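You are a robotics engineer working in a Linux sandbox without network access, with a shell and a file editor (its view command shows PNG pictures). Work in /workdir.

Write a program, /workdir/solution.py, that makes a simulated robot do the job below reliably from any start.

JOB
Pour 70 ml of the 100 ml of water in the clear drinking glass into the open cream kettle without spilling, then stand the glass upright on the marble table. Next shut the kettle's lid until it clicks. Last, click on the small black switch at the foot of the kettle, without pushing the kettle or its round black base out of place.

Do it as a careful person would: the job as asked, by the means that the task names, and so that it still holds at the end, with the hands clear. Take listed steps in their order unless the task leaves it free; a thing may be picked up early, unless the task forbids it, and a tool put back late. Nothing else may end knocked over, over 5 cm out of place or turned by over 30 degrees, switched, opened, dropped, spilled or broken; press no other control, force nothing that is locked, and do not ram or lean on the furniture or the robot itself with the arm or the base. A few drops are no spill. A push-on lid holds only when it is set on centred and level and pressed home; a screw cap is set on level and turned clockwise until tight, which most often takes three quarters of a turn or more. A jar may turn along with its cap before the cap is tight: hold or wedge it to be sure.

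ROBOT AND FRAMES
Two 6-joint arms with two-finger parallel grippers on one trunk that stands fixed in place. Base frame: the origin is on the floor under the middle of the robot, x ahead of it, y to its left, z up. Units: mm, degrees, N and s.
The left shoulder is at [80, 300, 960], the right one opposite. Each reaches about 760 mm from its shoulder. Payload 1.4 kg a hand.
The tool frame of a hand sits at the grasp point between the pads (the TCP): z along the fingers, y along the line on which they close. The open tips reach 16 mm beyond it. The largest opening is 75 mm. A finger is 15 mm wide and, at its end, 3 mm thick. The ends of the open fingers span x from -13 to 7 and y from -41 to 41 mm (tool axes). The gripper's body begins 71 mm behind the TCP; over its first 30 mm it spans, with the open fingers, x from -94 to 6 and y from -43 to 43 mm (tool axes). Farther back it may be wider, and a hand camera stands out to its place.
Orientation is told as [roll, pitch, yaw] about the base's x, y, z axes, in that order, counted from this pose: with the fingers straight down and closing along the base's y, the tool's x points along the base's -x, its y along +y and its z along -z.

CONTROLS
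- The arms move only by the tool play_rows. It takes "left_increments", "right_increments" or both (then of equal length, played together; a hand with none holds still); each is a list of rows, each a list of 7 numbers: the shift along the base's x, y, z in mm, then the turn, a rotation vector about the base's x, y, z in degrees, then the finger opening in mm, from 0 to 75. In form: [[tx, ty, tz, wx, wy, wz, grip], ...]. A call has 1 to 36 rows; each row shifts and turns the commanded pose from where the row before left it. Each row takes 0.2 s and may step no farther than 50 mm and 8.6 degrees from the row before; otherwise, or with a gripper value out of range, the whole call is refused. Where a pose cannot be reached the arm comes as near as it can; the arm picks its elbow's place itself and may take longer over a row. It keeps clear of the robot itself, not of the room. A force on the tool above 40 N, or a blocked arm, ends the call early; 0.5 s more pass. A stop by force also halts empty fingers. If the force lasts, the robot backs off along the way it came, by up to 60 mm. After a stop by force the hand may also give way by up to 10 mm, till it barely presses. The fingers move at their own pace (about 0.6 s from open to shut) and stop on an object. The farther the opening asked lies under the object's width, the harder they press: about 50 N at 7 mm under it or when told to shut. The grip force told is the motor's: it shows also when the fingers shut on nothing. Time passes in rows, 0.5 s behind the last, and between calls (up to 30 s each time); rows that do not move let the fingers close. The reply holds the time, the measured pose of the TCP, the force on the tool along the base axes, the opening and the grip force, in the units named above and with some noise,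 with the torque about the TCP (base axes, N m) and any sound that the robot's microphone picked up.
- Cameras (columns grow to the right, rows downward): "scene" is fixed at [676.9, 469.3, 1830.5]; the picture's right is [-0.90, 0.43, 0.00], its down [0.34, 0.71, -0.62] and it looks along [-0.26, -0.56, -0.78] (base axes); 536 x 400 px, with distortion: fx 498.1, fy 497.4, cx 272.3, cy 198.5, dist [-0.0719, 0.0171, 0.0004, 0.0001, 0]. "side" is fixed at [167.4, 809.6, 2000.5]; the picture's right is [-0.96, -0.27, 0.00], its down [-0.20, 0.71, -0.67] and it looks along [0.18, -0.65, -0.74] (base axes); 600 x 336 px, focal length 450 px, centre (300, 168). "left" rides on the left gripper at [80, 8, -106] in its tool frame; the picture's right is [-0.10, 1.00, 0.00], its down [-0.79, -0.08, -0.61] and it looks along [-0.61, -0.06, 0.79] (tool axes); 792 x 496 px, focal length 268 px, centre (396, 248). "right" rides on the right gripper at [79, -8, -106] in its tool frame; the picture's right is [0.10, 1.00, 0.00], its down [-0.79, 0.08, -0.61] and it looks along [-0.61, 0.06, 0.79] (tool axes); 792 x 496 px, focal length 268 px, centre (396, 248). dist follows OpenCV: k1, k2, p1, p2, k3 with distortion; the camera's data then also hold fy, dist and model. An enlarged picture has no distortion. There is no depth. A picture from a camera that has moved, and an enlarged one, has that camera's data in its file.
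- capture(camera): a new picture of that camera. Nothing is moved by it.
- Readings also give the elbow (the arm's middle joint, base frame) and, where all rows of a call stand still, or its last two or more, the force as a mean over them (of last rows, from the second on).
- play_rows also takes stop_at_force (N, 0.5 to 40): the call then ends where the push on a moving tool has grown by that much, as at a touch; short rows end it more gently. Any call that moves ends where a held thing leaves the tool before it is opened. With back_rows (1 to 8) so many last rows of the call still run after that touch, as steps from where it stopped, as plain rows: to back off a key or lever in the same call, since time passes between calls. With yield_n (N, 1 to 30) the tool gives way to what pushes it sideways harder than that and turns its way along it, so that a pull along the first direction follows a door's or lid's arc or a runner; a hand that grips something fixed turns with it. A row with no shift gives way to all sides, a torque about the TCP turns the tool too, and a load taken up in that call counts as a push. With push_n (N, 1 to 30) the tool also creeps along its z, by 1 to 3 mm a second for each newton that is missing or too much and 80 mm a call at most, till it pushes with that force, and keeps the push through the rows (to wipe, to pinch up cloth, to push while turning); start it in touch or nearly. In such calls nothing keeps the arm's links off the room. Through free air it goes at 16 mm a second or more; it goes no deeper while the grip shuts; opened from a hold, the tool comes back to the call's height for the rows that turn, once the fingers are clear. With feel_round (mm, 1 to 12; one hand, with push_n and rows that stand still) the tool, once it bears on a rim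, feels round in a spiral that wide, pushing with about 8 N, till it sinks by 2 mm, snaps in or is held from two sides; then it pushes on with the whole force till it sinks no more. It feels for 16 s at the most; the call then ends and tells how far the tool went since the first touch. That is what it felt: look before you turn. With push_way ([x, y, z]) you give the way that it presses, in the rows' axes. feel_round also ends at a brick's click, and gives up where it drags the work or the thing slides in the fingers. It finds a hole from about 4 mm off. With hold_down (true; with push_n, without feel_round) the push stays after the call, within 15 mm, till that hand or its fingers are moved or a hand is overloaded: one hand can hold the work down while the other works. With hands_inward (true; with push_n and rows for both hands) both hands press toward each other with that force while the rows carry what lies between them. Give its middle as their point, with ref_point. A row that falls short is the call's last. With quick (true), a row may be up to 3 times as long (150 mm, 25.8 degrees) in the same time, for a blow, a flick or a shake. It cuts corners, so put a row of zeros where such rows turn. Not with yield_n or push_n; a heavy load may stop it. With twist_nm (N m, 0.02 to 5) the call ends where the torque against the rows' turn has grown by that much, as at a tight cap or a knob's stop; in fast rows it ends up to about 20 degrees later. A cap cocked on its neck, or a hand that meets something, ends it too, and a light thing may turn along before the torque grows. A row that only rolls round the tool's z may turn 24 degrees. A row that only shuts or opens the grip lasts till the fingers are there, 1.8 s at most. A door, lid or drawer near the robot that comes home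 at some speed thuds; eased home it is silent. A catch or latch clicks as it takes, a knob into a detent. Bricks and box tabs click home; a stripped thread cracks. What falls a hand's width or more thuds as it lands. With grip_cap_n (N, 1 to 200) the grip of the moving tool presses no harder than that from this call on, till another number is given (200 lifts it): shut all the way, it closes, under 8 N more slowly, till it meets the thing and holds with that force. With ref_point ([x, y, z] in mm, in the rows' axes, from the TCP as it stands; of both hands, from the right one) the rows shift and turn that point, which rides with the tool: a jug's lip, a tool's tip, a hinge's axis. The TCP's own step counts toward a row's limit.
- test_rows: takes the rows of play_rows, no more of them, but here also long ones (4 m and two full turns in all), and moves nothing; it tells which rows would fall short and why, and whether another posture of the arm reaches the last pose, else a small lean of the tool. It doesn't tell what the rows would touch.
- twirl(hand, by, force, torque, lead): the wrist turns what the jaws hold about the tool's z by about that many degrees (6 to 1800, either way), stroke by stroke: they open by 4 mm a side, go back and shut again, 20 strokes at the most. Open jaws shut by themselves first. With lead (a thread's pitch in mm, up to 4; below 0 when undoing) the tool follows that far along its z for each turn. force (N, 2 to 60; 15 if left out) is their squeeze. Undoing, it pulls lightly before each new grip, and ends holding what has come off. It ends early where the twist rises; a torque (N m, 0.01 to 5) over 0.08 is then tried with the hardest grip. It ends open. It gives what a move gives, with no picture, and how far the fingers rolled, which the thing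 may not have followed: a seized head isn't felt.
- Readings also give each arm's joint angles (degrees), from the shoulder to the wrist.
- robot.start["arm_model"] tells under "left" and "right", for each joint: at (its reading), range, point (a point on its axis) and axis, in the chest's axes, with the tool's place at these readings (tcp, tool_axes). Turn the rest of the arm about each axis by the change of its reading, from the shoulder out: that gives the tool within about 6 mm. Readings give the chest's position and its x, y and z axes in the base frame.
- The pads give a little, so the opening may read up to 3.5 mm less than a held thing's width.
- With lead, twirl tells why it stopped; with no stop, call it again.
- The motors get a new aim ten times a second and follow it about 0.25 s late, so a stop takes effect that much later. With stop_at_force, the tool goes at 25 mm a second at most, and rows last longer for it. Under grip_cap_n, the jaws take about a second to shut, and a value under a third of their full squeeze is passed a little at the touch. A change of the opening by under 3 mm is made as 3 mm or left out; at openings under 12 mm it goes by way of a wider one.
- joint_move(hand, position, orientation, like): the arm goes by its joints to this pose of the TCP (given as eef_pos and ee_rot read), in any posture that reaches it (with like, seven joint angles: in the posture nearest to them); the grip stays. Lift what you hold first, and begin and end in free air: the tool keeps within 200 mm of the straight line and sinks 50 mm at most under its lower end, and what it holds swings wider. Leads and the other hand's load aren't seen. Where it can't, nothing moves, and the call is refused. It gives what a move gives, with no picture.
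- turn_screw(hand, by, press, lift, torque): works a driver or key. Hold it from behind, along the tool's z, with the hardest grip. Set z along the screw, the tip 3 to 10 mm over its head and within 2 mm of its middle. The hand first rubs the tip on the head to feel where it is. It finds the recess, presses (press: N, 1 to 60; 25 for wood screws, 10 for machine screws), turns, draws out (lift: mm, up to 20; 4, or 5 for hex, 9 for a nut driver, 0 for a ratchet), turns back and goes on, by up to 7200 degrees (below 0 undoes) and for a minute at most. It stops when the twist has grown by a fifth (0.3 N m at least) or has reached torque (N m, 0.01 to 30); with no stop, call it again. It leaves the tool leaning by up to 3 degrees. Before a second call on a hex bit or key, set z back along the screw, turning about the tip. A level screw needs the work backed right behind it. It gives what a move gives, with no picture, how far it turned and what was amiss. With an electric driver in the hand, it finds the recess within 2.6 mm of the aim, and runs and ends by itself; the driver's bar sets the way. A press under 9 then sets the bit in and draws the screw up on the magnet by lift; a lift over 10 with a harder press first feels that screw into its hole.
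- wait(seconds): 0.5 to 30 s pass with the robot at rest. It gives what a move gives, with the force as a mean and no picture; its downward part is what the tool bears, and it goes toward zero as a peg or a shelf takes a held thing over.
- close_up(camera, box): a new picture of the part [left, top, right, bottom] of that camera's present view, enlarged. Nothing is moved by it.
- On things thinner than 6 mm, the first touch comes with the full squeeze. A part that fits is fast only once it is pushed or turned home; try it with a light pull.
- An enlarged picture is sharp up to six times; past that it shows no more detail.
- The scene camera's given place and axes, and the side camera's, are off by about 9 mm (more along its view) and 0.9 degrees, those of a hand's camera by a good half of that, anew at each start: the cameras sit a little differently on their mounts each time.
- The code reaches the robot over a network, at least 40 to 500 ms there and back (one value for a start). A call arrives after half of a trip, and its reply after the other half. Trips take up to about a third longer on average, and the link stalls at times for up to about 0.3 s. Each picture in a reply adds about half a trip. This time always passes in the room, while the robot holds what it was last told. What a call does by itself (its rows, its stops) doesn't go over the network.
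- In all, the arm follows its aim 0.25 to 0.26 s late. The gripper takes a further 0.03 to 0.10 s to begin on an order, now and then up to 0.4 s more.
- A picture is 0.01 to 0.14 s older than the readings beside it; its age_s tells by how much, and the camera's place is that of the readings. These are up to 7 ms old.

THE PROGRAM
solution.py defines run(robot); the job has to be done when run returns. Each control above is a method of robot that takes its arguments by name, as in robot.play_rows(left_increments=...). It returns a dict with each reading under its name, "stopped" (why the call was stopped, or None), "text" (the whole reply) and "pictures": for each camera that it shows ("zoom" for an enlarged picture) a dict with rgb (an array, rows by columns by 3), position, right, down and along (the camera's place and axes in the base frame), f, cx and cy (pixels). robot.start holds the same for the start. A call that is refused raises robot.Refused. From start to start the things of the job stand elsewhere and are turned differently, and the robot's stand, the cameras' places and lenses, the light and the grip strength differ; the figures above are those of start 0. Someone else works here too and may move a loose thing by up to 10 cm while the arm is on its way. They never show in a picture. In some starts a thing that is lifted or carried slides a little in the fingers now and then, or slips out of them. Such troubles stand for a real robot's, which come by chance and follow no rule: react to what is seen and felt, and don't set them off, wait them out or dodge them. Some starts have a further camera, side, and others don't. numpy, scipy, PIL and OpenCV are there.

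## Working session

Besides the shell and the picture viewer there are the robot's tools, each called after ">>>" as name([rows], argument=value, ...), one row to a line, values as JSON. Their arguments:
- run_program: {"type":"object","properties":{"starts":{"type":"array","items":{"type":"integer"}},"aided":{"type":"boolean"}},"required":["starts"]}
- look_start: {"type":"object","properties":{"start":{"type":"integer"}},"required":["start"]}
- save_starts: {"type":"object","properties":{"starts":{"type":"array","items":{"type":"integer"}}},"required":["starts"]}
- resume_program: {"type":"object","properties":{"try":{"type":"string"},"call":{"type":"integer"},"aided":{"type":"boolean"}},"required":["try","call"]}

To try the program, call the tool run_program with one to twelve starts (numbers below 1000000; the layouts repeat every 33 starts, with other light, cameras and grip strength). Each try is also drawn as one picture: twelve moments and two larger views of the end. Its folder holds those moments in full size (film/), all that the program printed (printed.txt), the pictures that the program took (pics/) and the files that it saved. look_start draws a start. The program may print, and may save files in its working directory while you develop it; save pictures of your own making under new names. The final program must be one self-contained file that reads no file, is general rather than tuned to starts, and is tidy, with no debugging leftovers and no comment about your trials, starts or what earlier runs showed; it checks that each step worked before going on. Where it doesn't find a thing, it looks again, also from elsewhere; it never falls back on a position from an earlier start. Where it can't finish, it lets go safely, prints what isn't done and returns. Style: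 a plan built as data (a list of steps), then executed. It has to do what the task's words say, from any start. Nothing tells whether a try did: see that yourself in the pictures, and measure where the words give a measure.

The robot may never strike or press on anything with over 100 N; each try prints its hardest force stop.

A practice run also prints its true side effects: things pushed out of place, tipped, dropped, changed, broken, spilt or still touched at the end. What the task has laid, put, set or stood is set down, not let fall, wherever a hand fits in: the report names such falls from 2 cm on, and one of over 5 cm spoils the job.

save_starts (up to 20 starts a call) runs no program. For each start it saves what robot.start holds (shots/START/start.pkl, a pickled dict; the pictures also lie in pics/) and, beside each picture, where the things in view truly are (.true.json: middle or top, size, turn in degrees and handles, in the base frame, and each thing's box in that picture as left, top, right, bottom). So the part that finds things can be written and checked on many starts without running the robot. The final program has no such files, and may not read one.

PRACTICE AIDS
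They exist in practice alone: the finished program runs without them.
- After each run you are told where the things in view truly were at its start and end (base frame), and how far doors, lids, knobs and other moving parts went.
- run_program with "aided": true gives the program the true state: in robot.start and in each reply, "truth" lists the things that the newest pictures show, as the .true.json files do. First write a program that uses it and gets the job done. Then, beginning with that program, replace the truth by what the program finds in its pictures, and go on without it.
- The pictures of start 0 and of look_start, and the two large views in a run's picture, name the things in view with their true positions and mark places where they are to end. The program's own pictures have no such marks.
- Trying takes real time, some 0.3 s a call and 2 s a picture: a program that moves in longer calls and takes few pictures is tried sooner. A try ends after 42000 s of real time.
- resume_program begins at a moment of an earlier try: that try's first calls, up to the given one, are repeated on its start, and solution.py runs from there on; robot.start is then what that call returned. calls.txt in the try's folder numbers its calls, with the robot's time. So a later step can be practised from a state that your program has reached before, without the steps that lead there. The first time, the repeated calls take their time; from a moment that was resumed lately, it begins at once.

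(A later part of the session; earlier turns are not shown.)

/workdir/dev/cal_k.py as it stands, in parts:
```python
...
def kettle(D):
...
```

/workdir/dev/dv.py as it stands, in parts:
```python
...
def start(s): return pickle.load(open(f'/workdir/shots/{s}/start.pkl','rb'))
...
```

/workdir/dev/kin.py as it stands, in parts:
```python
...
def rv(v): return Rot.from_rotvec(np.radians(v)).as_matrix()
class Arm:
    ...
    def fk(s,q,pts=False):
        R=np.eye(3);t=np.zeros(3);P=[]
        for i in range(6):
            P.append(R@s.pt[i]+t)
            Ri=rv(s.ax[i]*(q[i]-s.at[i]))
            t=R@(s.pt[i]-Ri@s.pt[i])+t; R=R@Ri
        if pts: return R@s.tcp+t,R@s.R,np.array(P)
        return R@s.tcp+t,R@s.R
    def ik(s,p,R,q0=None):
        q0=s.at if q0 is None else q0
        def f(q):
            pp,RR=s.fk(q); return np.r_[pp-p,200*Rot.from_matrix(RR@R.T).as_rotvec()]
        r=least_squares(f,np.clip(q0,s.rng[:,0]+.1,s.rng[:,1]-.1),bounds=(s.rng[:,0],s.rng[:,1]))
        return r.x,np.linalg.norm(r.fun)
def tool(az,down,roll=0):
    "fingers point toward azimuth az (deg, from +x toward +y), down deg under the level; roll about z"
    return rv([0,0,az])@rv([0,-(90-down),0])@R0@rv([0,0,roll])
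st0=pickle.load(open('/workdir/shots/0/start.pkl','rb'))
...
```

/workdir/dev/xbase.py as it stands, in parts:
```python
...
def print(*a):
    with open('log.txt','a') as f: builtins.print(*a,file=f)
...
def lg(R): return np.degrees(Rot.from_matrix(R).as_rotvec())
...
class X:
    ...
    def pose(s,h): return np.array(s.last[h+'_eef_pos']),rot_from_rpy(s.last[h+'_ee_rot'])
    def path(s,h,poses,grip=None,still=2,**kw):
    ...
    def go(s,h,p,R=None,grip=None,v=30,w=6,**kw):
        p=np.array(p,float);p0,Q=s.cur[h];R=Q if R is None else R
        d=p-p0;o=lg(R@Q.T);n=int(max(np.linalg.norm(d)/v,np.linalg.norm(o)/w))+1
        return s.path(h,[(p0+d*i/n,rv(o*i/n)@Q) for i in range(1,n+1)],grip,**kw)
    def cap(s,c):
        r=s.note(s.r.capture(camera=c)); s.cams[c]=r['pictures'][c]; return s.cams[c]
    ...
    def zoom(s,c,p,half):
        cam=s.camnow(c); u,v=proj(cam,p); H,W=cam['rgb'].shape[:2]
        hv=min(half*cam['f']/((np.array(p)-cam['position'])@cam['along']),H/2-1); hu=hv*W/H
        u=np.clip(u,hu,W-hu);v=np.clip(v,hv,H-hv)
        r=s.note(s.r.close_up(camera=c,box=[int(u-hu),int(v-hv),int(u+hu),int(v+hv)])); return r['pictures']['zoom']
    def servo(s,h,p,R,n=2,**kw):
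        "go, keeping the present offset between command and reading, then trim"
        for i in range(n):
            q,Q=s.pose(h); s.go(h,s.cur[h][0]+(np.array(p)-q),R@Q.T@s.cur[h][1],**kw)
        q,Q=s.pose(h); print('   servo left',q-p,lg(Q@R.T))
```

```bash
cd /workdir; for s in 6 7 1; do echo == $s; cut -c1-330 runs/009_start$s/log.txt; done
```

```text
== 6
t 2.0 right cmd [ 377.8 -280.   990. ] err [ 0.4 -0.4 -0.7] [0.1 0.6 0.1] F [2.6, -0.1, 0.7] [3.69, -0.71, 2.62] open 0.0 43.6 None []
t 4.8 right cmd [ 450. -122. 1190.] err [ 1.5 -1.7  1.8] [ 0.2 -0.1 -0.6] F [-3.2, -2.0, -4.9] [-4.25, -2.49, -5.32] open 75.1 0.1 None []
t 7.0 right cmd [ 669.8  -95.8 1178.2] err [-38.2  -2.5   3.6] [-1.9  2.4  0. ] F [2.6, 2.3, 1.5] None open 0.0 43.7 None ['right hand out of reach, approached as far as the arm can: row 7 (row 7: the arm is stretched; short by 11.0 mm and 1.0 degrees)']
t 7.7 right cmd [ 669.8  -81.  1176.1] err [-36.9 -17.3   5.4] [-1.6  2.4  0.1] F [-3.3, -1.5, -1.6] None open 0.0 43.7 None ['right hand out of reach, approached as far as the arm can: row 1 (row 1: the arm is stretched; short by 18.0 mm and 1.0 degrees)']
   servo left [-36.9 -17.3   5.4] [-1.6  2.4  0.1]
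== 7
t 2.0 right cmd [ 377.3 -280.   990. ] err [1.3 0.8 0.1] [-0.   0.3  0. ] F [3.5, -0.4, 2.3] [4.1, -0.8, 2.17] open 0.0 44.3 None []
t 4.6 right cmd [ 350. -222. 1190.] err [ 3.1 -1.7 -4.3] [-0.2  0.4 -0.5] F [0.9, -1.3, -1.7] [-0.34, -0.51, -2.61] open 74.9 0.0 None []
t 7.4 right cmd [ 569.5 -195.  1178.2] err [-4.2 -1.4 -2.7] [-0.5  0.4 -0.2] F [-3.9, 0.0, -2.3] [-5.62, -0.13, -4.14] open 0.0 44.1 None []
t 8.6 right cmd [ 573.6 -178.8 1178.7] err [-3.7 -3.8 -2.3] [-0.6  0.4  0.3] F [-4.6, -1.4, -3.5] [-5.45, -1.74, -3.5] open 0.0 44.8 None []
   servo left [ 0.4 -2.4  0.3] [-0.1 -0.   0.5]
t 11.1 right cmd [ 573.2 -114.2 1169.7] err [-3.4 -1.9 -0. ] [-0.1  0.2  0.7] F [-3.8, -1.0, -2.2] [-4.26, -2.08, -1.94] open 0.0 44.5 None []
   lid 58.6 sw 0.0 [580.0, -113.0, 974.0] 0 -90.0 [580.0, -82.0, 871.0]
t 13.6 right cmd [ 573.2  -79.6 1148.6] err [-1.8 -2.2  6.8] [ 0.1 -0.6  0.4] F [0.8, -1.3, 1.1] [-0.79, -1.16, 1.69] open 0.0 44.6 None []
   lid 2.9 sw 0.0 [580.0, -113.0, 974.0] 0 -90.0 [580.0, -82.0, 871.0]
t 16.0 right cmd [ 573.2  -57.1 1114.7] err [-0.3 -2.1  7.3] [ 0.  -0.8  0.2] F [0.2, -0.5, 1.1] [0.34, -0.58, 2.77] open 0.0 44.6 None []
   lid 2.9 sw 0.0 [580.0, -113.0, 974.0] 0 -90.0 [580.0, -82.0, 871.0]
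t 17.5 right cmd [ 569.8  -51.3 1096.5] err [ 0.5 -2.7  7.1] [ 0.2 -0.8  0. ] F [0.7, -0.8, 1.3] [-0.3, -0.94, 1.52] open 0.0 44.9 None []
   servo left [ 0.8 -0.6 -0.1] [ 0.2 -0.  -0.2]
   lid 2.9 sw 0.0 [580.0, -113.0, 974.0] 0 -90.0 [580.0, -82.0, 871.0]
t 19.6 right cmd [ 569.8  -51.3 1084.5] err [ 2.6  0.8 16. ] [ 1.  -2.3  0.2] F [2.1, 0.3, 3.1] [2.8, 1.23, 3.47] open 0.0 45.0 None []
   lid 2.8 sw 0.0 [580.0, -113.0, 974.0] 0 -90.0 [580.0, -82.0, 871.0]
t 21.6 right cmd [ 569.8  -51.3 1072.5] err [ 5.9  3.3 26.7] [ 2.1 -4.5  0.3] F [4.0, 1.7, 4.5] [3.84, 1.46, 3.71] open 0.0 44.1 None []
   lid 2.6 sw 0.0 [580.0, -113.0, 974.0] 0 -90.0 [580.0, -82.0, 871.0]
t 23.7 right cmd [ 569.8  -51.3 1060.5] err [ 8.5  4.2 37.2] [ 2.9 -6.2  0.3] F [3.2, 0.9, 4.0] [3.14, 1.09, 4.55] open 0.0 44.4 None []
   lid 2.5 sw 0.0 [580.0, -113.0, 974.0] 0 -90.0 [580.0, -82.0, 871.0]
t 25.8 right cmd [ 569.8  -51.3 1048.5] err [10.   5.9 48.1] [ 3.7 -7.7  0.2] F [2.9, 1.1, 4.8] [2.07, 0.9, 4.99] open 0.0 44.5 None []
   lid 2.4 sw 0.0 [580.0, -113.0, 974.0] 0 -90.0 [580.0, -82.0, 871.0]
t 27.9 right cmd [ 569.8  -51.3 1036.5] err [11.4  6.  58.6] [ 4.5 -9.2  0.3] F [2.1, 1.0, 6.1] [1.61, 0.94, 6.34] open 0.0 45.0 None []
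   lid 2.3 sw 0.0 [580.0, -113.0, 974.0] 0 -90.0 [580.0, -82.0, 871.0]
t 30.0 right cmd [ 569.8  -51.3 1024.5] err [11.5  7.5 69.1] [  5.2 -10.4   0.5] F [-1.6, -0.4, 6.2] [-0.52, 0.03, 6.87] open 0.0 44.4 None []
   lid 2.2 sw 0.0 [580.0, -113.0, 974.0] 0 -90.0 [580.0, -82.0, 871.0]
t 32.1 right cmd [ 569.8  -51.3 1012.5] err [11.8  8.2 79.9] [  6.  -12.    0.4] F [-1.4, -1.2, 7.8] [-1.27, -0.77, 8.1] open 0.0 44.8 None []
   lid 2.1 sw 0.0 [580.0, -113.0, 974.0] 0 -90.0 [580.0, -82.0, 871.0]
t 34.2 right cmd [ 569.8  -51.3 1000.5] err [12.3  8.1 91.5] [  6.6 -13.2   0.3] F [-3.2, -2.0, 9.1] [-3.78, -1.27, 9.93] open 0.0 44.8 None []
   lid 2.1 sw 0.0 [580.0, -113.0, 974.0] 0 -90.0 [580.0, -82.0, 871.0]
t 36.3 right cmd [569.8 -51.3 988.5] err [ 14.4   9.  103.8] [  7.5 -15.    0.2] F [-5.3, -2.1, 10.8] [-4.16, -1.2, 10.76] open 0.0 44.9 None []
   lid 2.1 sw 0.0 [580.0, -113.0, 974.0] 0 -90.0 [580.0, -82.0, 871.0]
t 38.4 right cmd [569.8 -51.3 976.5] err [ 15.2   9.8 116. ] [  8.4 -16.9   0.1] F [-4.0, -1.4, 12.1] [-5.0, -1.87, 11.9] open 0.0 44.6 None []
   lid 1.9 sw 0.0 [580.0, -113.0, 974.0] 0 -90.0 [580.0, -82.0, 871.0]
t 43.2 right cmd [ 573.2  -49.6 1151. ] err [-2.5  0.7  3.8] [ 0.3 -0.7  0.5] F [-4.2, -2.0, -2.5] [-5.5, -2.57, -3.84] open 0.0 44.7 None []
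   lid 2.9 sw 0.0 [580.0, -113.0, 974.0] 0 -90.0 [580.0, -82.0, 871.0]
t 46.3 right cmd [ 350. -222. 1190.] err [ 2.3  2.3 -2.5] [-0.2  0.3 -0.1] F [0.3, 0.8, -1.1] [-0.96, 0.88, -3.3] open 74.9 0.1 None []
t 49.1 right cmd [ 390. -202. 1010.] err [ 0.9 -1.9  1.6] [ 0.3 -0.3 -0.5] F [0.5, 0.0, 1.4] [0.53, -0.22, 1.76] open 74.9 0.0 None []
t 51.9 right cmd [ 469.5 -145.   943.9] err [-3.8 -1.8  0.3] [-0.1  0.4  0.4] F [-4.0, -2.0, 1.4] [-4.9, -2.36, -1.29] open 0.0 41.3 None []
t 53.1 right cmd [ 473.4 -143.3  935.6] err [0.5 0.6 6.3] [ 0.2 -0.6  0.3] F [0.9, -0.6, 2.3] [0.17, -1.03, 2.03] open 0.0 40.6 None []
t 54.2 right cmd [ 469.  -145.6  929.6] err [1.  0.9 4.7] [ 0.3 -0.7  0.2] F [0.6, 0.2, 2.1] [1.49, 0.18, 1.38] open 0.0 41.5 None []
   servo left [ 0.5  0.3 -1.6] [ 0.  -0.1 -0.1]
t 56.3 right cmd [ 469.  -145.6  922.6] err [0.9 0.6 5.1] [ 0.2 -0.6  0.2] F [-0.6, -1.1, 1.6] [-0.85, -0.65, 1.58] open 0.0 40.5 None []
   lid 2.9 sw 0.0 [580.0, -113.0, 974.0] 0 -90.0 [580.0, -82.0, 871.0]
t 58.2 right cmd [ 469.  -145.6  915.6] err [0.8 1.  5.3] [ 0.2 -0.4  0.3] F [0.3, 0.0, 1.5] [-0.37, -0.21, 2.21] open 0.0 41.1 None []
   lid 2.9 sw 0.0 [580.0, -113.0, 974.0] 0 -90.0 [580.0, -82.0, 871.0]
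t 60.1 right cmd [ 469.  -145.6  908.6] err [ 2.5  0.9 11.1] [ 0.4 -1.1  0.2] F [-0.5, -0.5, 4.0] [-0.51, -0.17, 4.44] open 0.0 41.3 None []
   lid 2.9 sw 0.9 [580.0, -113.0, 974.0] 0 -90.0 [580.0, -82.0, 871.0]
t 61.9 right cmd [ 469.  -145.6  901.6] err [2.3 1.  6.6] [ 0.3 -0.7  0.2] F [-0.4, -0.3, 2.0] [-0.31, 0.06, 2.48] open 0.0 40.9 None ['heard: click']
   lid 2.9 sw 14.0 [580.0, -113.0, 974.0] 0 -90.0 [580.0, -82.0, 871.0]
t 64.4 right cmd [ 469.  -145.6  951.6] err [-1.6 -0.  -7.6] [-0.2  0.7  0.2] F [-0.2, 0.8, -2.6] [1.28, 0.16, -2.35] open 0.0 41.0 None []
t 66.1 right cmd [ 390. -202. 1010.] err [ 3.3 -0.5  0.7] [-0.  -0.5 -0.2] F [2.9, 1.4, 1.0] [2.73, 1.96, 1.84] open 74.5 0.1 None []
   lid 2.9 sw 14.0 [580.0, -113.0, 974.0] 0 -90.0 [580.0, -82.0, 871.0]
== 1
t 2.1 right cmd [ 377.5 -280.   990. ] err [ 1.  -1.  -1.8] [0.2 0.5 0.2] F [4.1, -0.7, 1.7] [4.84, -1.1, 3.08] open 0.0 38.1 None []
t 4.9 right cmd [ 450. -222. 1190.] err [-0.8 -3.3 -2.1] [ 0.1 -0.1 -0.8] F [-2.3, -0.4, -3.7] [-4.12, -1.46, -5.43] open 74.9 0.1 None []
t 8.3 right cmd [ 669.2 -194.4 1178.2] err [ 0.5 -0.2 -0.4] [-0.4 -0.2 -0.1] F [7.8, 1.9, 4.9] [-5.95, -0.47, -3.94] open 0.0 37.9 None []
t 9.7 right cmd [ 668.8 -179.3 1176.4] err [-0.2 -2.9 -4.1] [-0.2  0.4  0.1] F [0.2, -0.3, 0.4] [0.16, -0.77, -0.17] open 0.0 38.0 None []
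   servo left [-0.6 -2.7 -3.8] [0.2 0.6 0.2]
t 12.7 right cmd [ 669.4 -114.5 1171.5] err [-1.  -2.7  4.9] [ 0.  -0.9  0.5] F [-3.3, -1.4, -0.9] [-4.08, -1.7, -1.91] open 0.0 37.2 None []
   lid 2.8 sw 0.0 [680.0, -113.0, 974.0] 0 -90.0 [680.0, -82.0, 871.0]
t 15.6 right cmd [ 669.4  -79.9 1150.4] err [  3.2  -1.3 -11.9] [-0.6  1.2  0.4] F [3.3, 0.8, 1.1] [4.93, 0.96, 1.46] open 0.0 37.3 None []
   lid 2.8 sw 0.0 [680.0, -113.0, 974.0] 0 -90.0 [680.0, -82.0, 871.0]
t 18.4 right cmd [ 669.4  -57.5 1116.5] err [ 6.5 -2.7 10.3] [ 0.4 -2.1  0. ] F [8.7, 2.0, 3.7] [9.83, 2.96, 4.68] open 0.0 38.1 None []
   lid 2.6 sw 0.0 [680.0, -113.0, 974.0] 0 -90.0 [680.0, -82.0, 871.0]
t 20.4 right cmd [ 662.7  -50.  1093.5] err [12.5 -7.6 31.5] [ 1.4 -5.4 -0.9] F [7.1, 1.6, 5.3] [9.62, 1.94, 6.69] open 0.0 37.5 None []
   servo left [ 6.  -4.8 21.3] [ 1.  -3.3 -1. ]
   lid 2.2 sw 0.0 [680.0, -113.0, 974.0] 0 -90.0 [680.0, -82.0, 871.0]
t 23.0 right cmd [ 662.7  -50.  1081.5] err [12.1 -7.4 42.5] [ 2.1 -6.9 -1. ] F [6.6, 0.3, 6.7] [6.82, 1.05, 6.55] open 0.0 37.5 None []
   lid 2.1 sw 0.0 [680.0, -113.0, 974.0] 0 -90.0 [680.0, -82.0, 871.0]
t 25.6 right cmd [ 662.7  -50.  1069.5] err [11.6 -7.6 53.7] [ 2.7 -8.6 -1.1] F [4.6, 1.0, 7.1] [6.3, 1.45, 7.39] open 0.0 38.0 None []
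   lid 2.0 sw 0.0 [680.0, -113.0, 974.0] 0 -90.0 [680.0, -82.0, 871.0]
t 28.1 right cmd [ 662.7  -50.  1057.5] err [11.7 -6.1 62.2] [ 3.2 -9.5 -0.9] F [3.2, 0.2, 7.6] [2.8, 0.01, 7.85] open 0.0 37.9 None ['heard: click']
   lid -0.0 sw 0.0 [680.0, -113.0, 974.0] 0 -90.0 [680.0, -82.0, 871.0]
t 31.2 right cmd [ 669.4  -49.9 1152.8] err [  0.4  -5.8 -22.7] [-0.3 -1.  -0.4] F [-6.7, -2.9, -1.8] None open 0.0 37.2 None ['right hand out of reach, approached as far as the arm can: row 8 (row 8: the arm is stretched; short by 7.0 mm and 0.0 degrees)']
   lid -0.0 sw 0.0 [680.0, -113.0, 974.0] 0 -90.0 [680.0, -82.0, 871.0]
t 34.7 right cmd [ 450. -222. 1190.] err [-1.3  5.8 -2.3] [0.7 0.7 0. ] F [3.0, 1.1, 3.8] [3.62, 1.34, 4.41] open 74.9 0.1 None []
t 38.2 right cmd [ 490. -202. 1010.] err [-4.   2.2  1.3] [ 0.5  0.4 -0.6] F [-0.2, -0.4, 2.0] [-1.49, -0.42, 1.03] open 74.9 0.0 None []
t 41.7 right cmd [ 569.5 -145.   943.9] err [-5.9  3.2 -3.3] [0.4 1.4 0.2] F [-5.8, -2.2, -0.4] [-6.68, -2.63, -1.66] open 0.0 39.8 None []
t 43.0 right cmd [ 575.5 -148.3  939.2] err [-3.6  5.9  2.2] [0.8 1.  0.3] F [-1.6, -0.8, 0.9] [-2.49, -0.38, 1.25] open 0.0 40.1 None []
t 44.4 right cmd [ 573.1 -150.9  933.7] err [-2.3  6.9  2. ] [ 0.8  0.6 -0. ] F [1.5, 1.3, 1.9] [2.19, 0.46, 1.84] open 0.0 40.7 None []
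   servo left [ 1.3  1.  -0.2] [-0.1 -0.4 -0.3]
t 46.9 right cmd [ 573.1 -150.9  926.7] err [-3.1  6.8  3.8] [ 0.8  0.6 -0. ] F [1.4, -0.2, 2.2] [1.43, 0.36, 2.35] open 0.0 39.8 None []
   lid -0.0 sw 0.0 [680.0, -113.0, 974.0] 0 -90.0 [680.0, -82.0, 871.0]
t 49.2 right cmd [ 573.1 -150.9  919.7] err [-3.4  6.   3.2] [ 0.8  0.6 -0.1] F [0.2, 0.3, 2.8] [0.65, 0.2, 2.19] open 0.0 39.9 None []
   lid -0.0 sw 0.1 [680.0, -113.0, 974.0] 0 -90.0 [680.0, -82.0, 871.0]
t 51.5 right cmd [ 573.1 -150.9  912.7] err [-2.8  6.9  7.6] [ 0.9  0.2 -0. ] F [1.5, 0.1, 3.7] [1.73, 0.19, 3.79] open 0.0 39.7 None []
   lid -0.0 sw 2.8 [680.0, -113.0, 974.0] 0 -90.0 [680.0, -82.0, 871.0]
t 53.8 right cmd [ 573.1 -150.9  905.7] err [-3.5  6.6  4.5] [ 0.8  0.6 -0. ] F [0.4, 0.9, 1.4] [0.26, -0.08, 2.11] open 0.0 40.2 None ['heard: click']
   lid -0.0 sw 14.0 [680.0, -113.0, 974.0] 0 -90.0 [680.0, -82.0, 871.0]
t 56.8 right cmd [ 573.1 -150.9  955.7] err [ -5.    6.1 -14.5] [ 0.3  2.3 -0. ] F [0.7, 0.4, -2.7] [-0.37, -0.23, -2.98] open 0.0 40.1 None []
t 58.7 right cmd [ 490. -202. 1010.] err [-1.4  5.2 -2.4] [ 0.1  1.  -0.3] F [3.7, 1.2, 0.8] [4.89, 1.65, 2.04] open 74.9 0.1 None []
   lid -0.0 sw 14.0 [680.0, -113.0, 974.0] 0 -90.0 [680.0, -82.0, 871.0]
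```

```bash
cd /workdir
ls runs/008_start12/pics | grep png | tr '\n' ' '; f=""; for s in 7 12 26 14; do z=($(ls runs/008_start$s/pics/*zoom.png)); f="$f ${z[0]}:r ${z[6]}:r"; done; python3 - <<EOF
import cv2,numpy as np
ims=[]
for f in "$f".split():
    im=cv2.imread(f[:-2])[::-1,::-1]; h,w=im.shape[:2]; ims.append(cv2.resize(im[:,w//2-190:w//2+190],None,fx=1.05,fy=1.05))
cv2.imwrite('/tmp/v/a.png',np.vstack([np.hstack(ims[0::2]),np.hstack(ims[1::2])]))
EOF
```

```text
000_left.png 000_right.png 000_scene.png 000_side.png 003_zoom.png 009_left.png 020_left.png 023_zoom.png 025_zoom.png 028_zoom.png 029_left.png 031_zoom.png 032_zoom.png 043_zoom.png 
```

View /tmp/v/a.png

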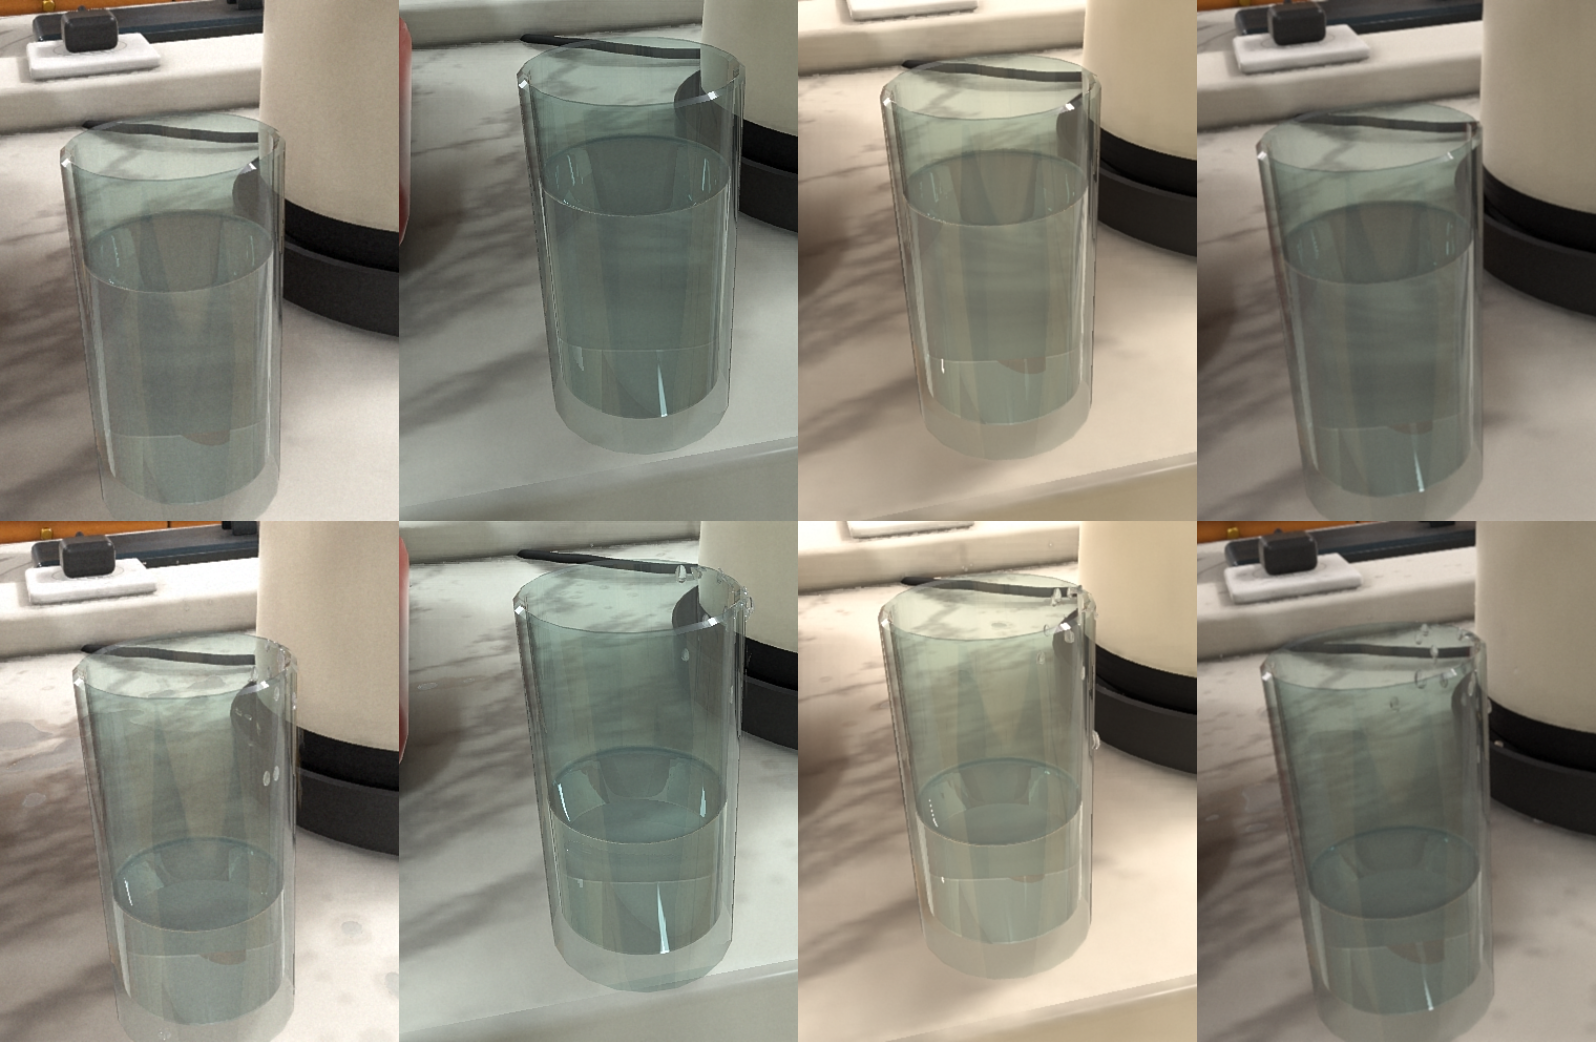

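```bash
cd /workdir/dev; head -c 600 ../runs/009_start7/calls.txt; python3 - <<'EOF'
from kin import *
import re
np.set_printoptions(precision=2,suppress=True,linewidth=170)
print(st0['arm_model']['right'])
for s,K in((7,(580,-82)),(1,(680,-82))):
  az=np.degrees(np.arctan2(K[1]+300,K[0]-60)); R=tool(az,18)
  for l in open(f'../runs/009_start{s}/log.txt'):
    if not l.startswith('t '): continue
    v=[np.array([float(a) for a in re.split(r'[ ,]+',m.strip())]) for m in re.findall(r'\[([-0-9., ]+)\]',l)]
    if len(v)<5 or v[1][2]<15: continue
    qc,_=Rr.ik(v[0],R); q,_=Rr.ik(v[0]+v[1],rv(v[2])@R,qc)
    p,_,P=Rr.fk(q,True); J=np.array([(Rr.fk(q+np.eye(6)[i]*.01)[0]-p)/np.radians(.01)/1000 for i in range(6)])
    print(s,'dq',q-qc,'tau',J@v[4])
EOF
```

```text
1 2.0 s play_rows
2 4.6 s play_rows
3 4.6 s capture
4 4.8 s close_up
5 7.4 s play_rows
6 8.6 s play_rows
7 8.6 s capture
8 11.1 s play_rows
9 11.1 s capture
10 13.6 s play_rows
11 13.6 s capture
12 16.0 s play_rows
13 16.1 s capture
14 16.2 s capture
15 17.5 s play_rows
16 17.5 s capture
17 19.6 s play_rows
18 19.6 s capture
19 21.6 s play_rows
20 21.7 s capture
21 23.7 s play_rows
22 23.8 s capture
23 25.8 s play_rows
24 25.9 s capture
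25 27.9 s play_rows
26 28.0 s capture
27 30.0 s play_rows
28 30.1 s capture
29 32.1 s play_rows
30 32.2 s capture
31 34.2 s play_rows
32 34.3 s capture
33 36.3{'at': [-0.34, 7.95, 0.0, 118.35, 53.44, 89.56, -0.3], 'range': [[-148.0, 173.0], [-88.0, 118.0], [0.0, 0.0], [2.0, 175.0], [-88.0, 88.0], [2.0, 178.0], [-118.0, 118.0]], 'point': [[60.0, -300.0, -40.9], [80.0, -300.1, 0.0], [80.0, -300.1, 0.0], [116.5, -300.3, 261.5], [349.5, -301.7, 164.8], [389.3, -301.9, 90.9], [350.0, -301.4, 55.5]], 'axis': [[0.0, 0.0, 1.0], [0.0059, 1.0, 0.0], [0.0, 0.0, 0.0], [0.0059, 1.0, 0.0], [0.0059, 1.0, 0.0], [-1.0, 0.0059, -0.0045], [0.0045, 0.0076, -1.0]], 'slides': [False, False, False, False, False, False, False], 'tcp': [306.6, -300.4, -75.7], 'tool_axes': [[-1.0, 0.0006, -0.0045], [0.0006, 1.0, 0.0076], [0.0045, 0.0076, -1.0]]}
7 dq [-0.1  -0.55 -0.75 -1.22 -0.24 -0.24] tau [-0.07 -1.48 -1.98 -1.09  0.01  0.  ]
7 dq [-0.03 -0.7  -0.83 -3.46 -0.27 -0.26] tau [-0.21 -1.49 -2.23 -1.23  0.04 -0.01]
7 dq [-0.08 -0.91 -1.25 -4.7  -0.3  -0.33] tau [-0.23 -2.08 -2.55 -1.33  0.05 -0.01]
7 dq [ 0.06 -1.23 -1.79 -5.54 -0.08 -0.25] tau [-0.06 -2.48 -2.65 -1.33  0.01  0.  ]
7 dq [-0.05 -1.73 -1.99 -6.54 -0.3  -0.26] tau [ 0.08 -3.3  -3.27 -1.61 -0.03  0.01]
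7 dq [ 0.03 -2.32 -2.34 -6.97 -0.43 -0.21] tau [ 0.15 -3.91 -3.25 -1.57 -0.03  0.01]
7 dq [ 0.14 -3.01 -2.26 -8.16 -0.23 -0.19] tau [-0.08 -4.74 -3.72 -1.82  0.04 -0.  ]
7 dq [ 0.13 -3.79 -2.67 -8.31 -0.13 -0.19] tau [ 0.31 -6.1  -4.31 -2.13 -0.05  0.02]
7 dq [ 0.15 -4.22 -3.06 -9.51 -0.02 -0.19] tau [ 0.44 -6.63 -4.68 -2.36 -0.09  0.03]
7 dq [  0.24  -4.87  -3.02 -11.     0.18  -0.24] tau [ 0.31 -7.43 -5.1  -2.65 -0.05  0.02]
1 dq [-0.94  0.25 -2.77 -3.06  0.18 -0.8 ] tau [-1.14 -2.7  -3.49 -2.42  0.22 -0.06]
1 dq [-0.88 -0.65 -2.27 -4.3   0.3  -0.71] tau [-1.01 -3.1  -3.39 -2.08  0.21 -0.05]
1 dq [-0.84 -1.67 -1.49 -5.87  0.46 -0.79] tau [-0.64 -3.69 -3.84 -2.22  0.12 -0.03]
1 dq [-0.76 -1.98 -1.98 -6.08  0.31 -0.72] tau [-0.68 -4.62 -3.92 -2.02  0.16 -0.04]
```

```bash
cd /workdir/dev; cat > x7.py <<'EOF'
def pressing(x,h,F):
    m=x.r.start['arm_model'][h]; idx=[0,1,3,4,5,6]; q=np.array(x.last[h+'_joint angles'])-m['at']
    R=np.eye(3);t=np.array(x.last['chest position']);J=[]
    for i in idx:
        a=R@m['axis'][i]; p=R@m['point'][i]+t; J.append((a,p)); M=rv(a*q[i]); R=M@R; t=p+M@(t-p)
    p0,Q0=x.pose(h); tip=p0+14*Q0[:,2]
    def at(f):
        p,Q=p0,Q0
        for (a,c),k in list(zip(J,[80,80,80,10,10,10]))[::-1]:
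            M=rv(a*np.degrees(np.cross(a,(tip-c)/1000)@[0,0,-f]/k)); p=c+M@(p-c); Q=M@Q
        return p,Q
    return at
def run(robot):
    x=X(robot); k=np.array(x.T['kettle base']['centre'])*[1,1,0]
    if 'table glass' not in x.T: x.cap('side')
    g=np.array(x.T['table glass']['centre'])
    x.zoom('scene',k+[0,0,1000],200)
    if 'side' in x.cams: x.zoom('side',k+[0,0,1000],200)
    h='left'
    x.go(h,[x.cur[h][0][0]-20,280,990],tool(0,65))
    x.go(h,k+[-250,170,1050],tool(12,38),grip=0); x.cap(h)
    g=np.array(x.T['table glass']['centre']); f=rv([0,0,5])@[1,0,0]
    x.go(h,g-100*f+[0,0,110],tool(5,42),grip=75); x.cap(h); x.zoom(h,g,65); print('glass',x.T['table glass'])
    x.go(h,[330,280,1020],tool(0,55))
    h='right'
    def state():
        print('   lid',x.T['kettle lid']['now'],'sw',x.T['kettle switch']['now'],x.T['kettle']['centre'],x.T['kettle']['tilt'],x.T['kettle']['yaw'],x.T['kettle base']['centre'])
    piv=k+[0,-62,1075]; az=np.degrees(np.arctan2(k[1]+300,k[0]-60)); R=tool(az,11)
    def at(a,rad,n,dx=0):
        a=np.radians(a); return piv+[dx,0,0]+rad*np.array([0,np.cos(a),np.sin(a)])+n*np.array([0,-np.sin(a),np.cos(a)])-12*R[:,2]
    x.go(h,[x.cur[h][0][0]-20,-280,990],tool(0,65),grip=0)
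    x.go(h,k+[-200,-150,1120],tool(5,25)); x.cap(h)
    x.go(h,at(82,85,50,-25),R); x.cap(h)
    q,Q=x.pose(h); dp=x.cur[h][0]-q; dR=x.cur[h][1]@Q.T
    x.path(h,[(at(a,85,n,-25)+dp,dR@R) for a,n in zip(np.linspace(82,20,16),[36,24]+[16]*14)])
    x.servo(h,at(0,93,40),R,n=1); x.cap(h); state()
    x.servo(h,at(0,93,18),R,n=1,v=6)
    P=pressing(x,h,1); q,Q=x.pose(h); dp=x.cur[h][0]-q; dR=x.cur[h][1]@Q.T; seq=[]
    for f in np.arange(3,31,3):
        new=[(P(v)[0]+dp,dR@P(v)[1]) for v in np.linspace(f-3,f,4)[1:]]; seq+=new
        r=x.path(h,new); print('     want',f,'pos',x.pose(h)[0]-q,lg(x.pose(h)[1]@Q.T),r[h+'_torque'])
        if 'click' in r['text'] or r['stopped']: break
    x.cap(h); state()
    x.path(h,seq[::-2]+[(q+dp,dR@Q),(q+dp+[0,0,20],dR@Q),(q+dp+[-10,0,40],dR@Q)])
    x.go(h,k+[-200,-150,1120],tool(5,25)); x.cap(h); x.zoom('scene',k+[0,0,1000],200); state()
    sw=np.array(x.T['kettle switch']['handles'][0]); R=tool(28,48)
    x.go(h,sw+[-50,-40,70],tool(20,45)); x.cap(h); x.zoom(h,sw,45)
    x.servo(h,sw+[0,0,20]-16*R[:,2],R,n=2,v=15); x.cap(h)
    for i in range(6):
        r=x.go(h,x.cur[h][0]+[0,0,-12],v=4,still=2)
        if 'click' in r['text'] or r['stopped']: break
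    x.go(h,x.cur[h][0]+[0,0,50],v=15); x.go(h,sw+[-50,-40,70],tool(20,45)); x.cap(h); x.zoom(h,sw,45); state()
EOF
cat xbase.py x7.py > ../solution.py
```

```text
(no output)
```

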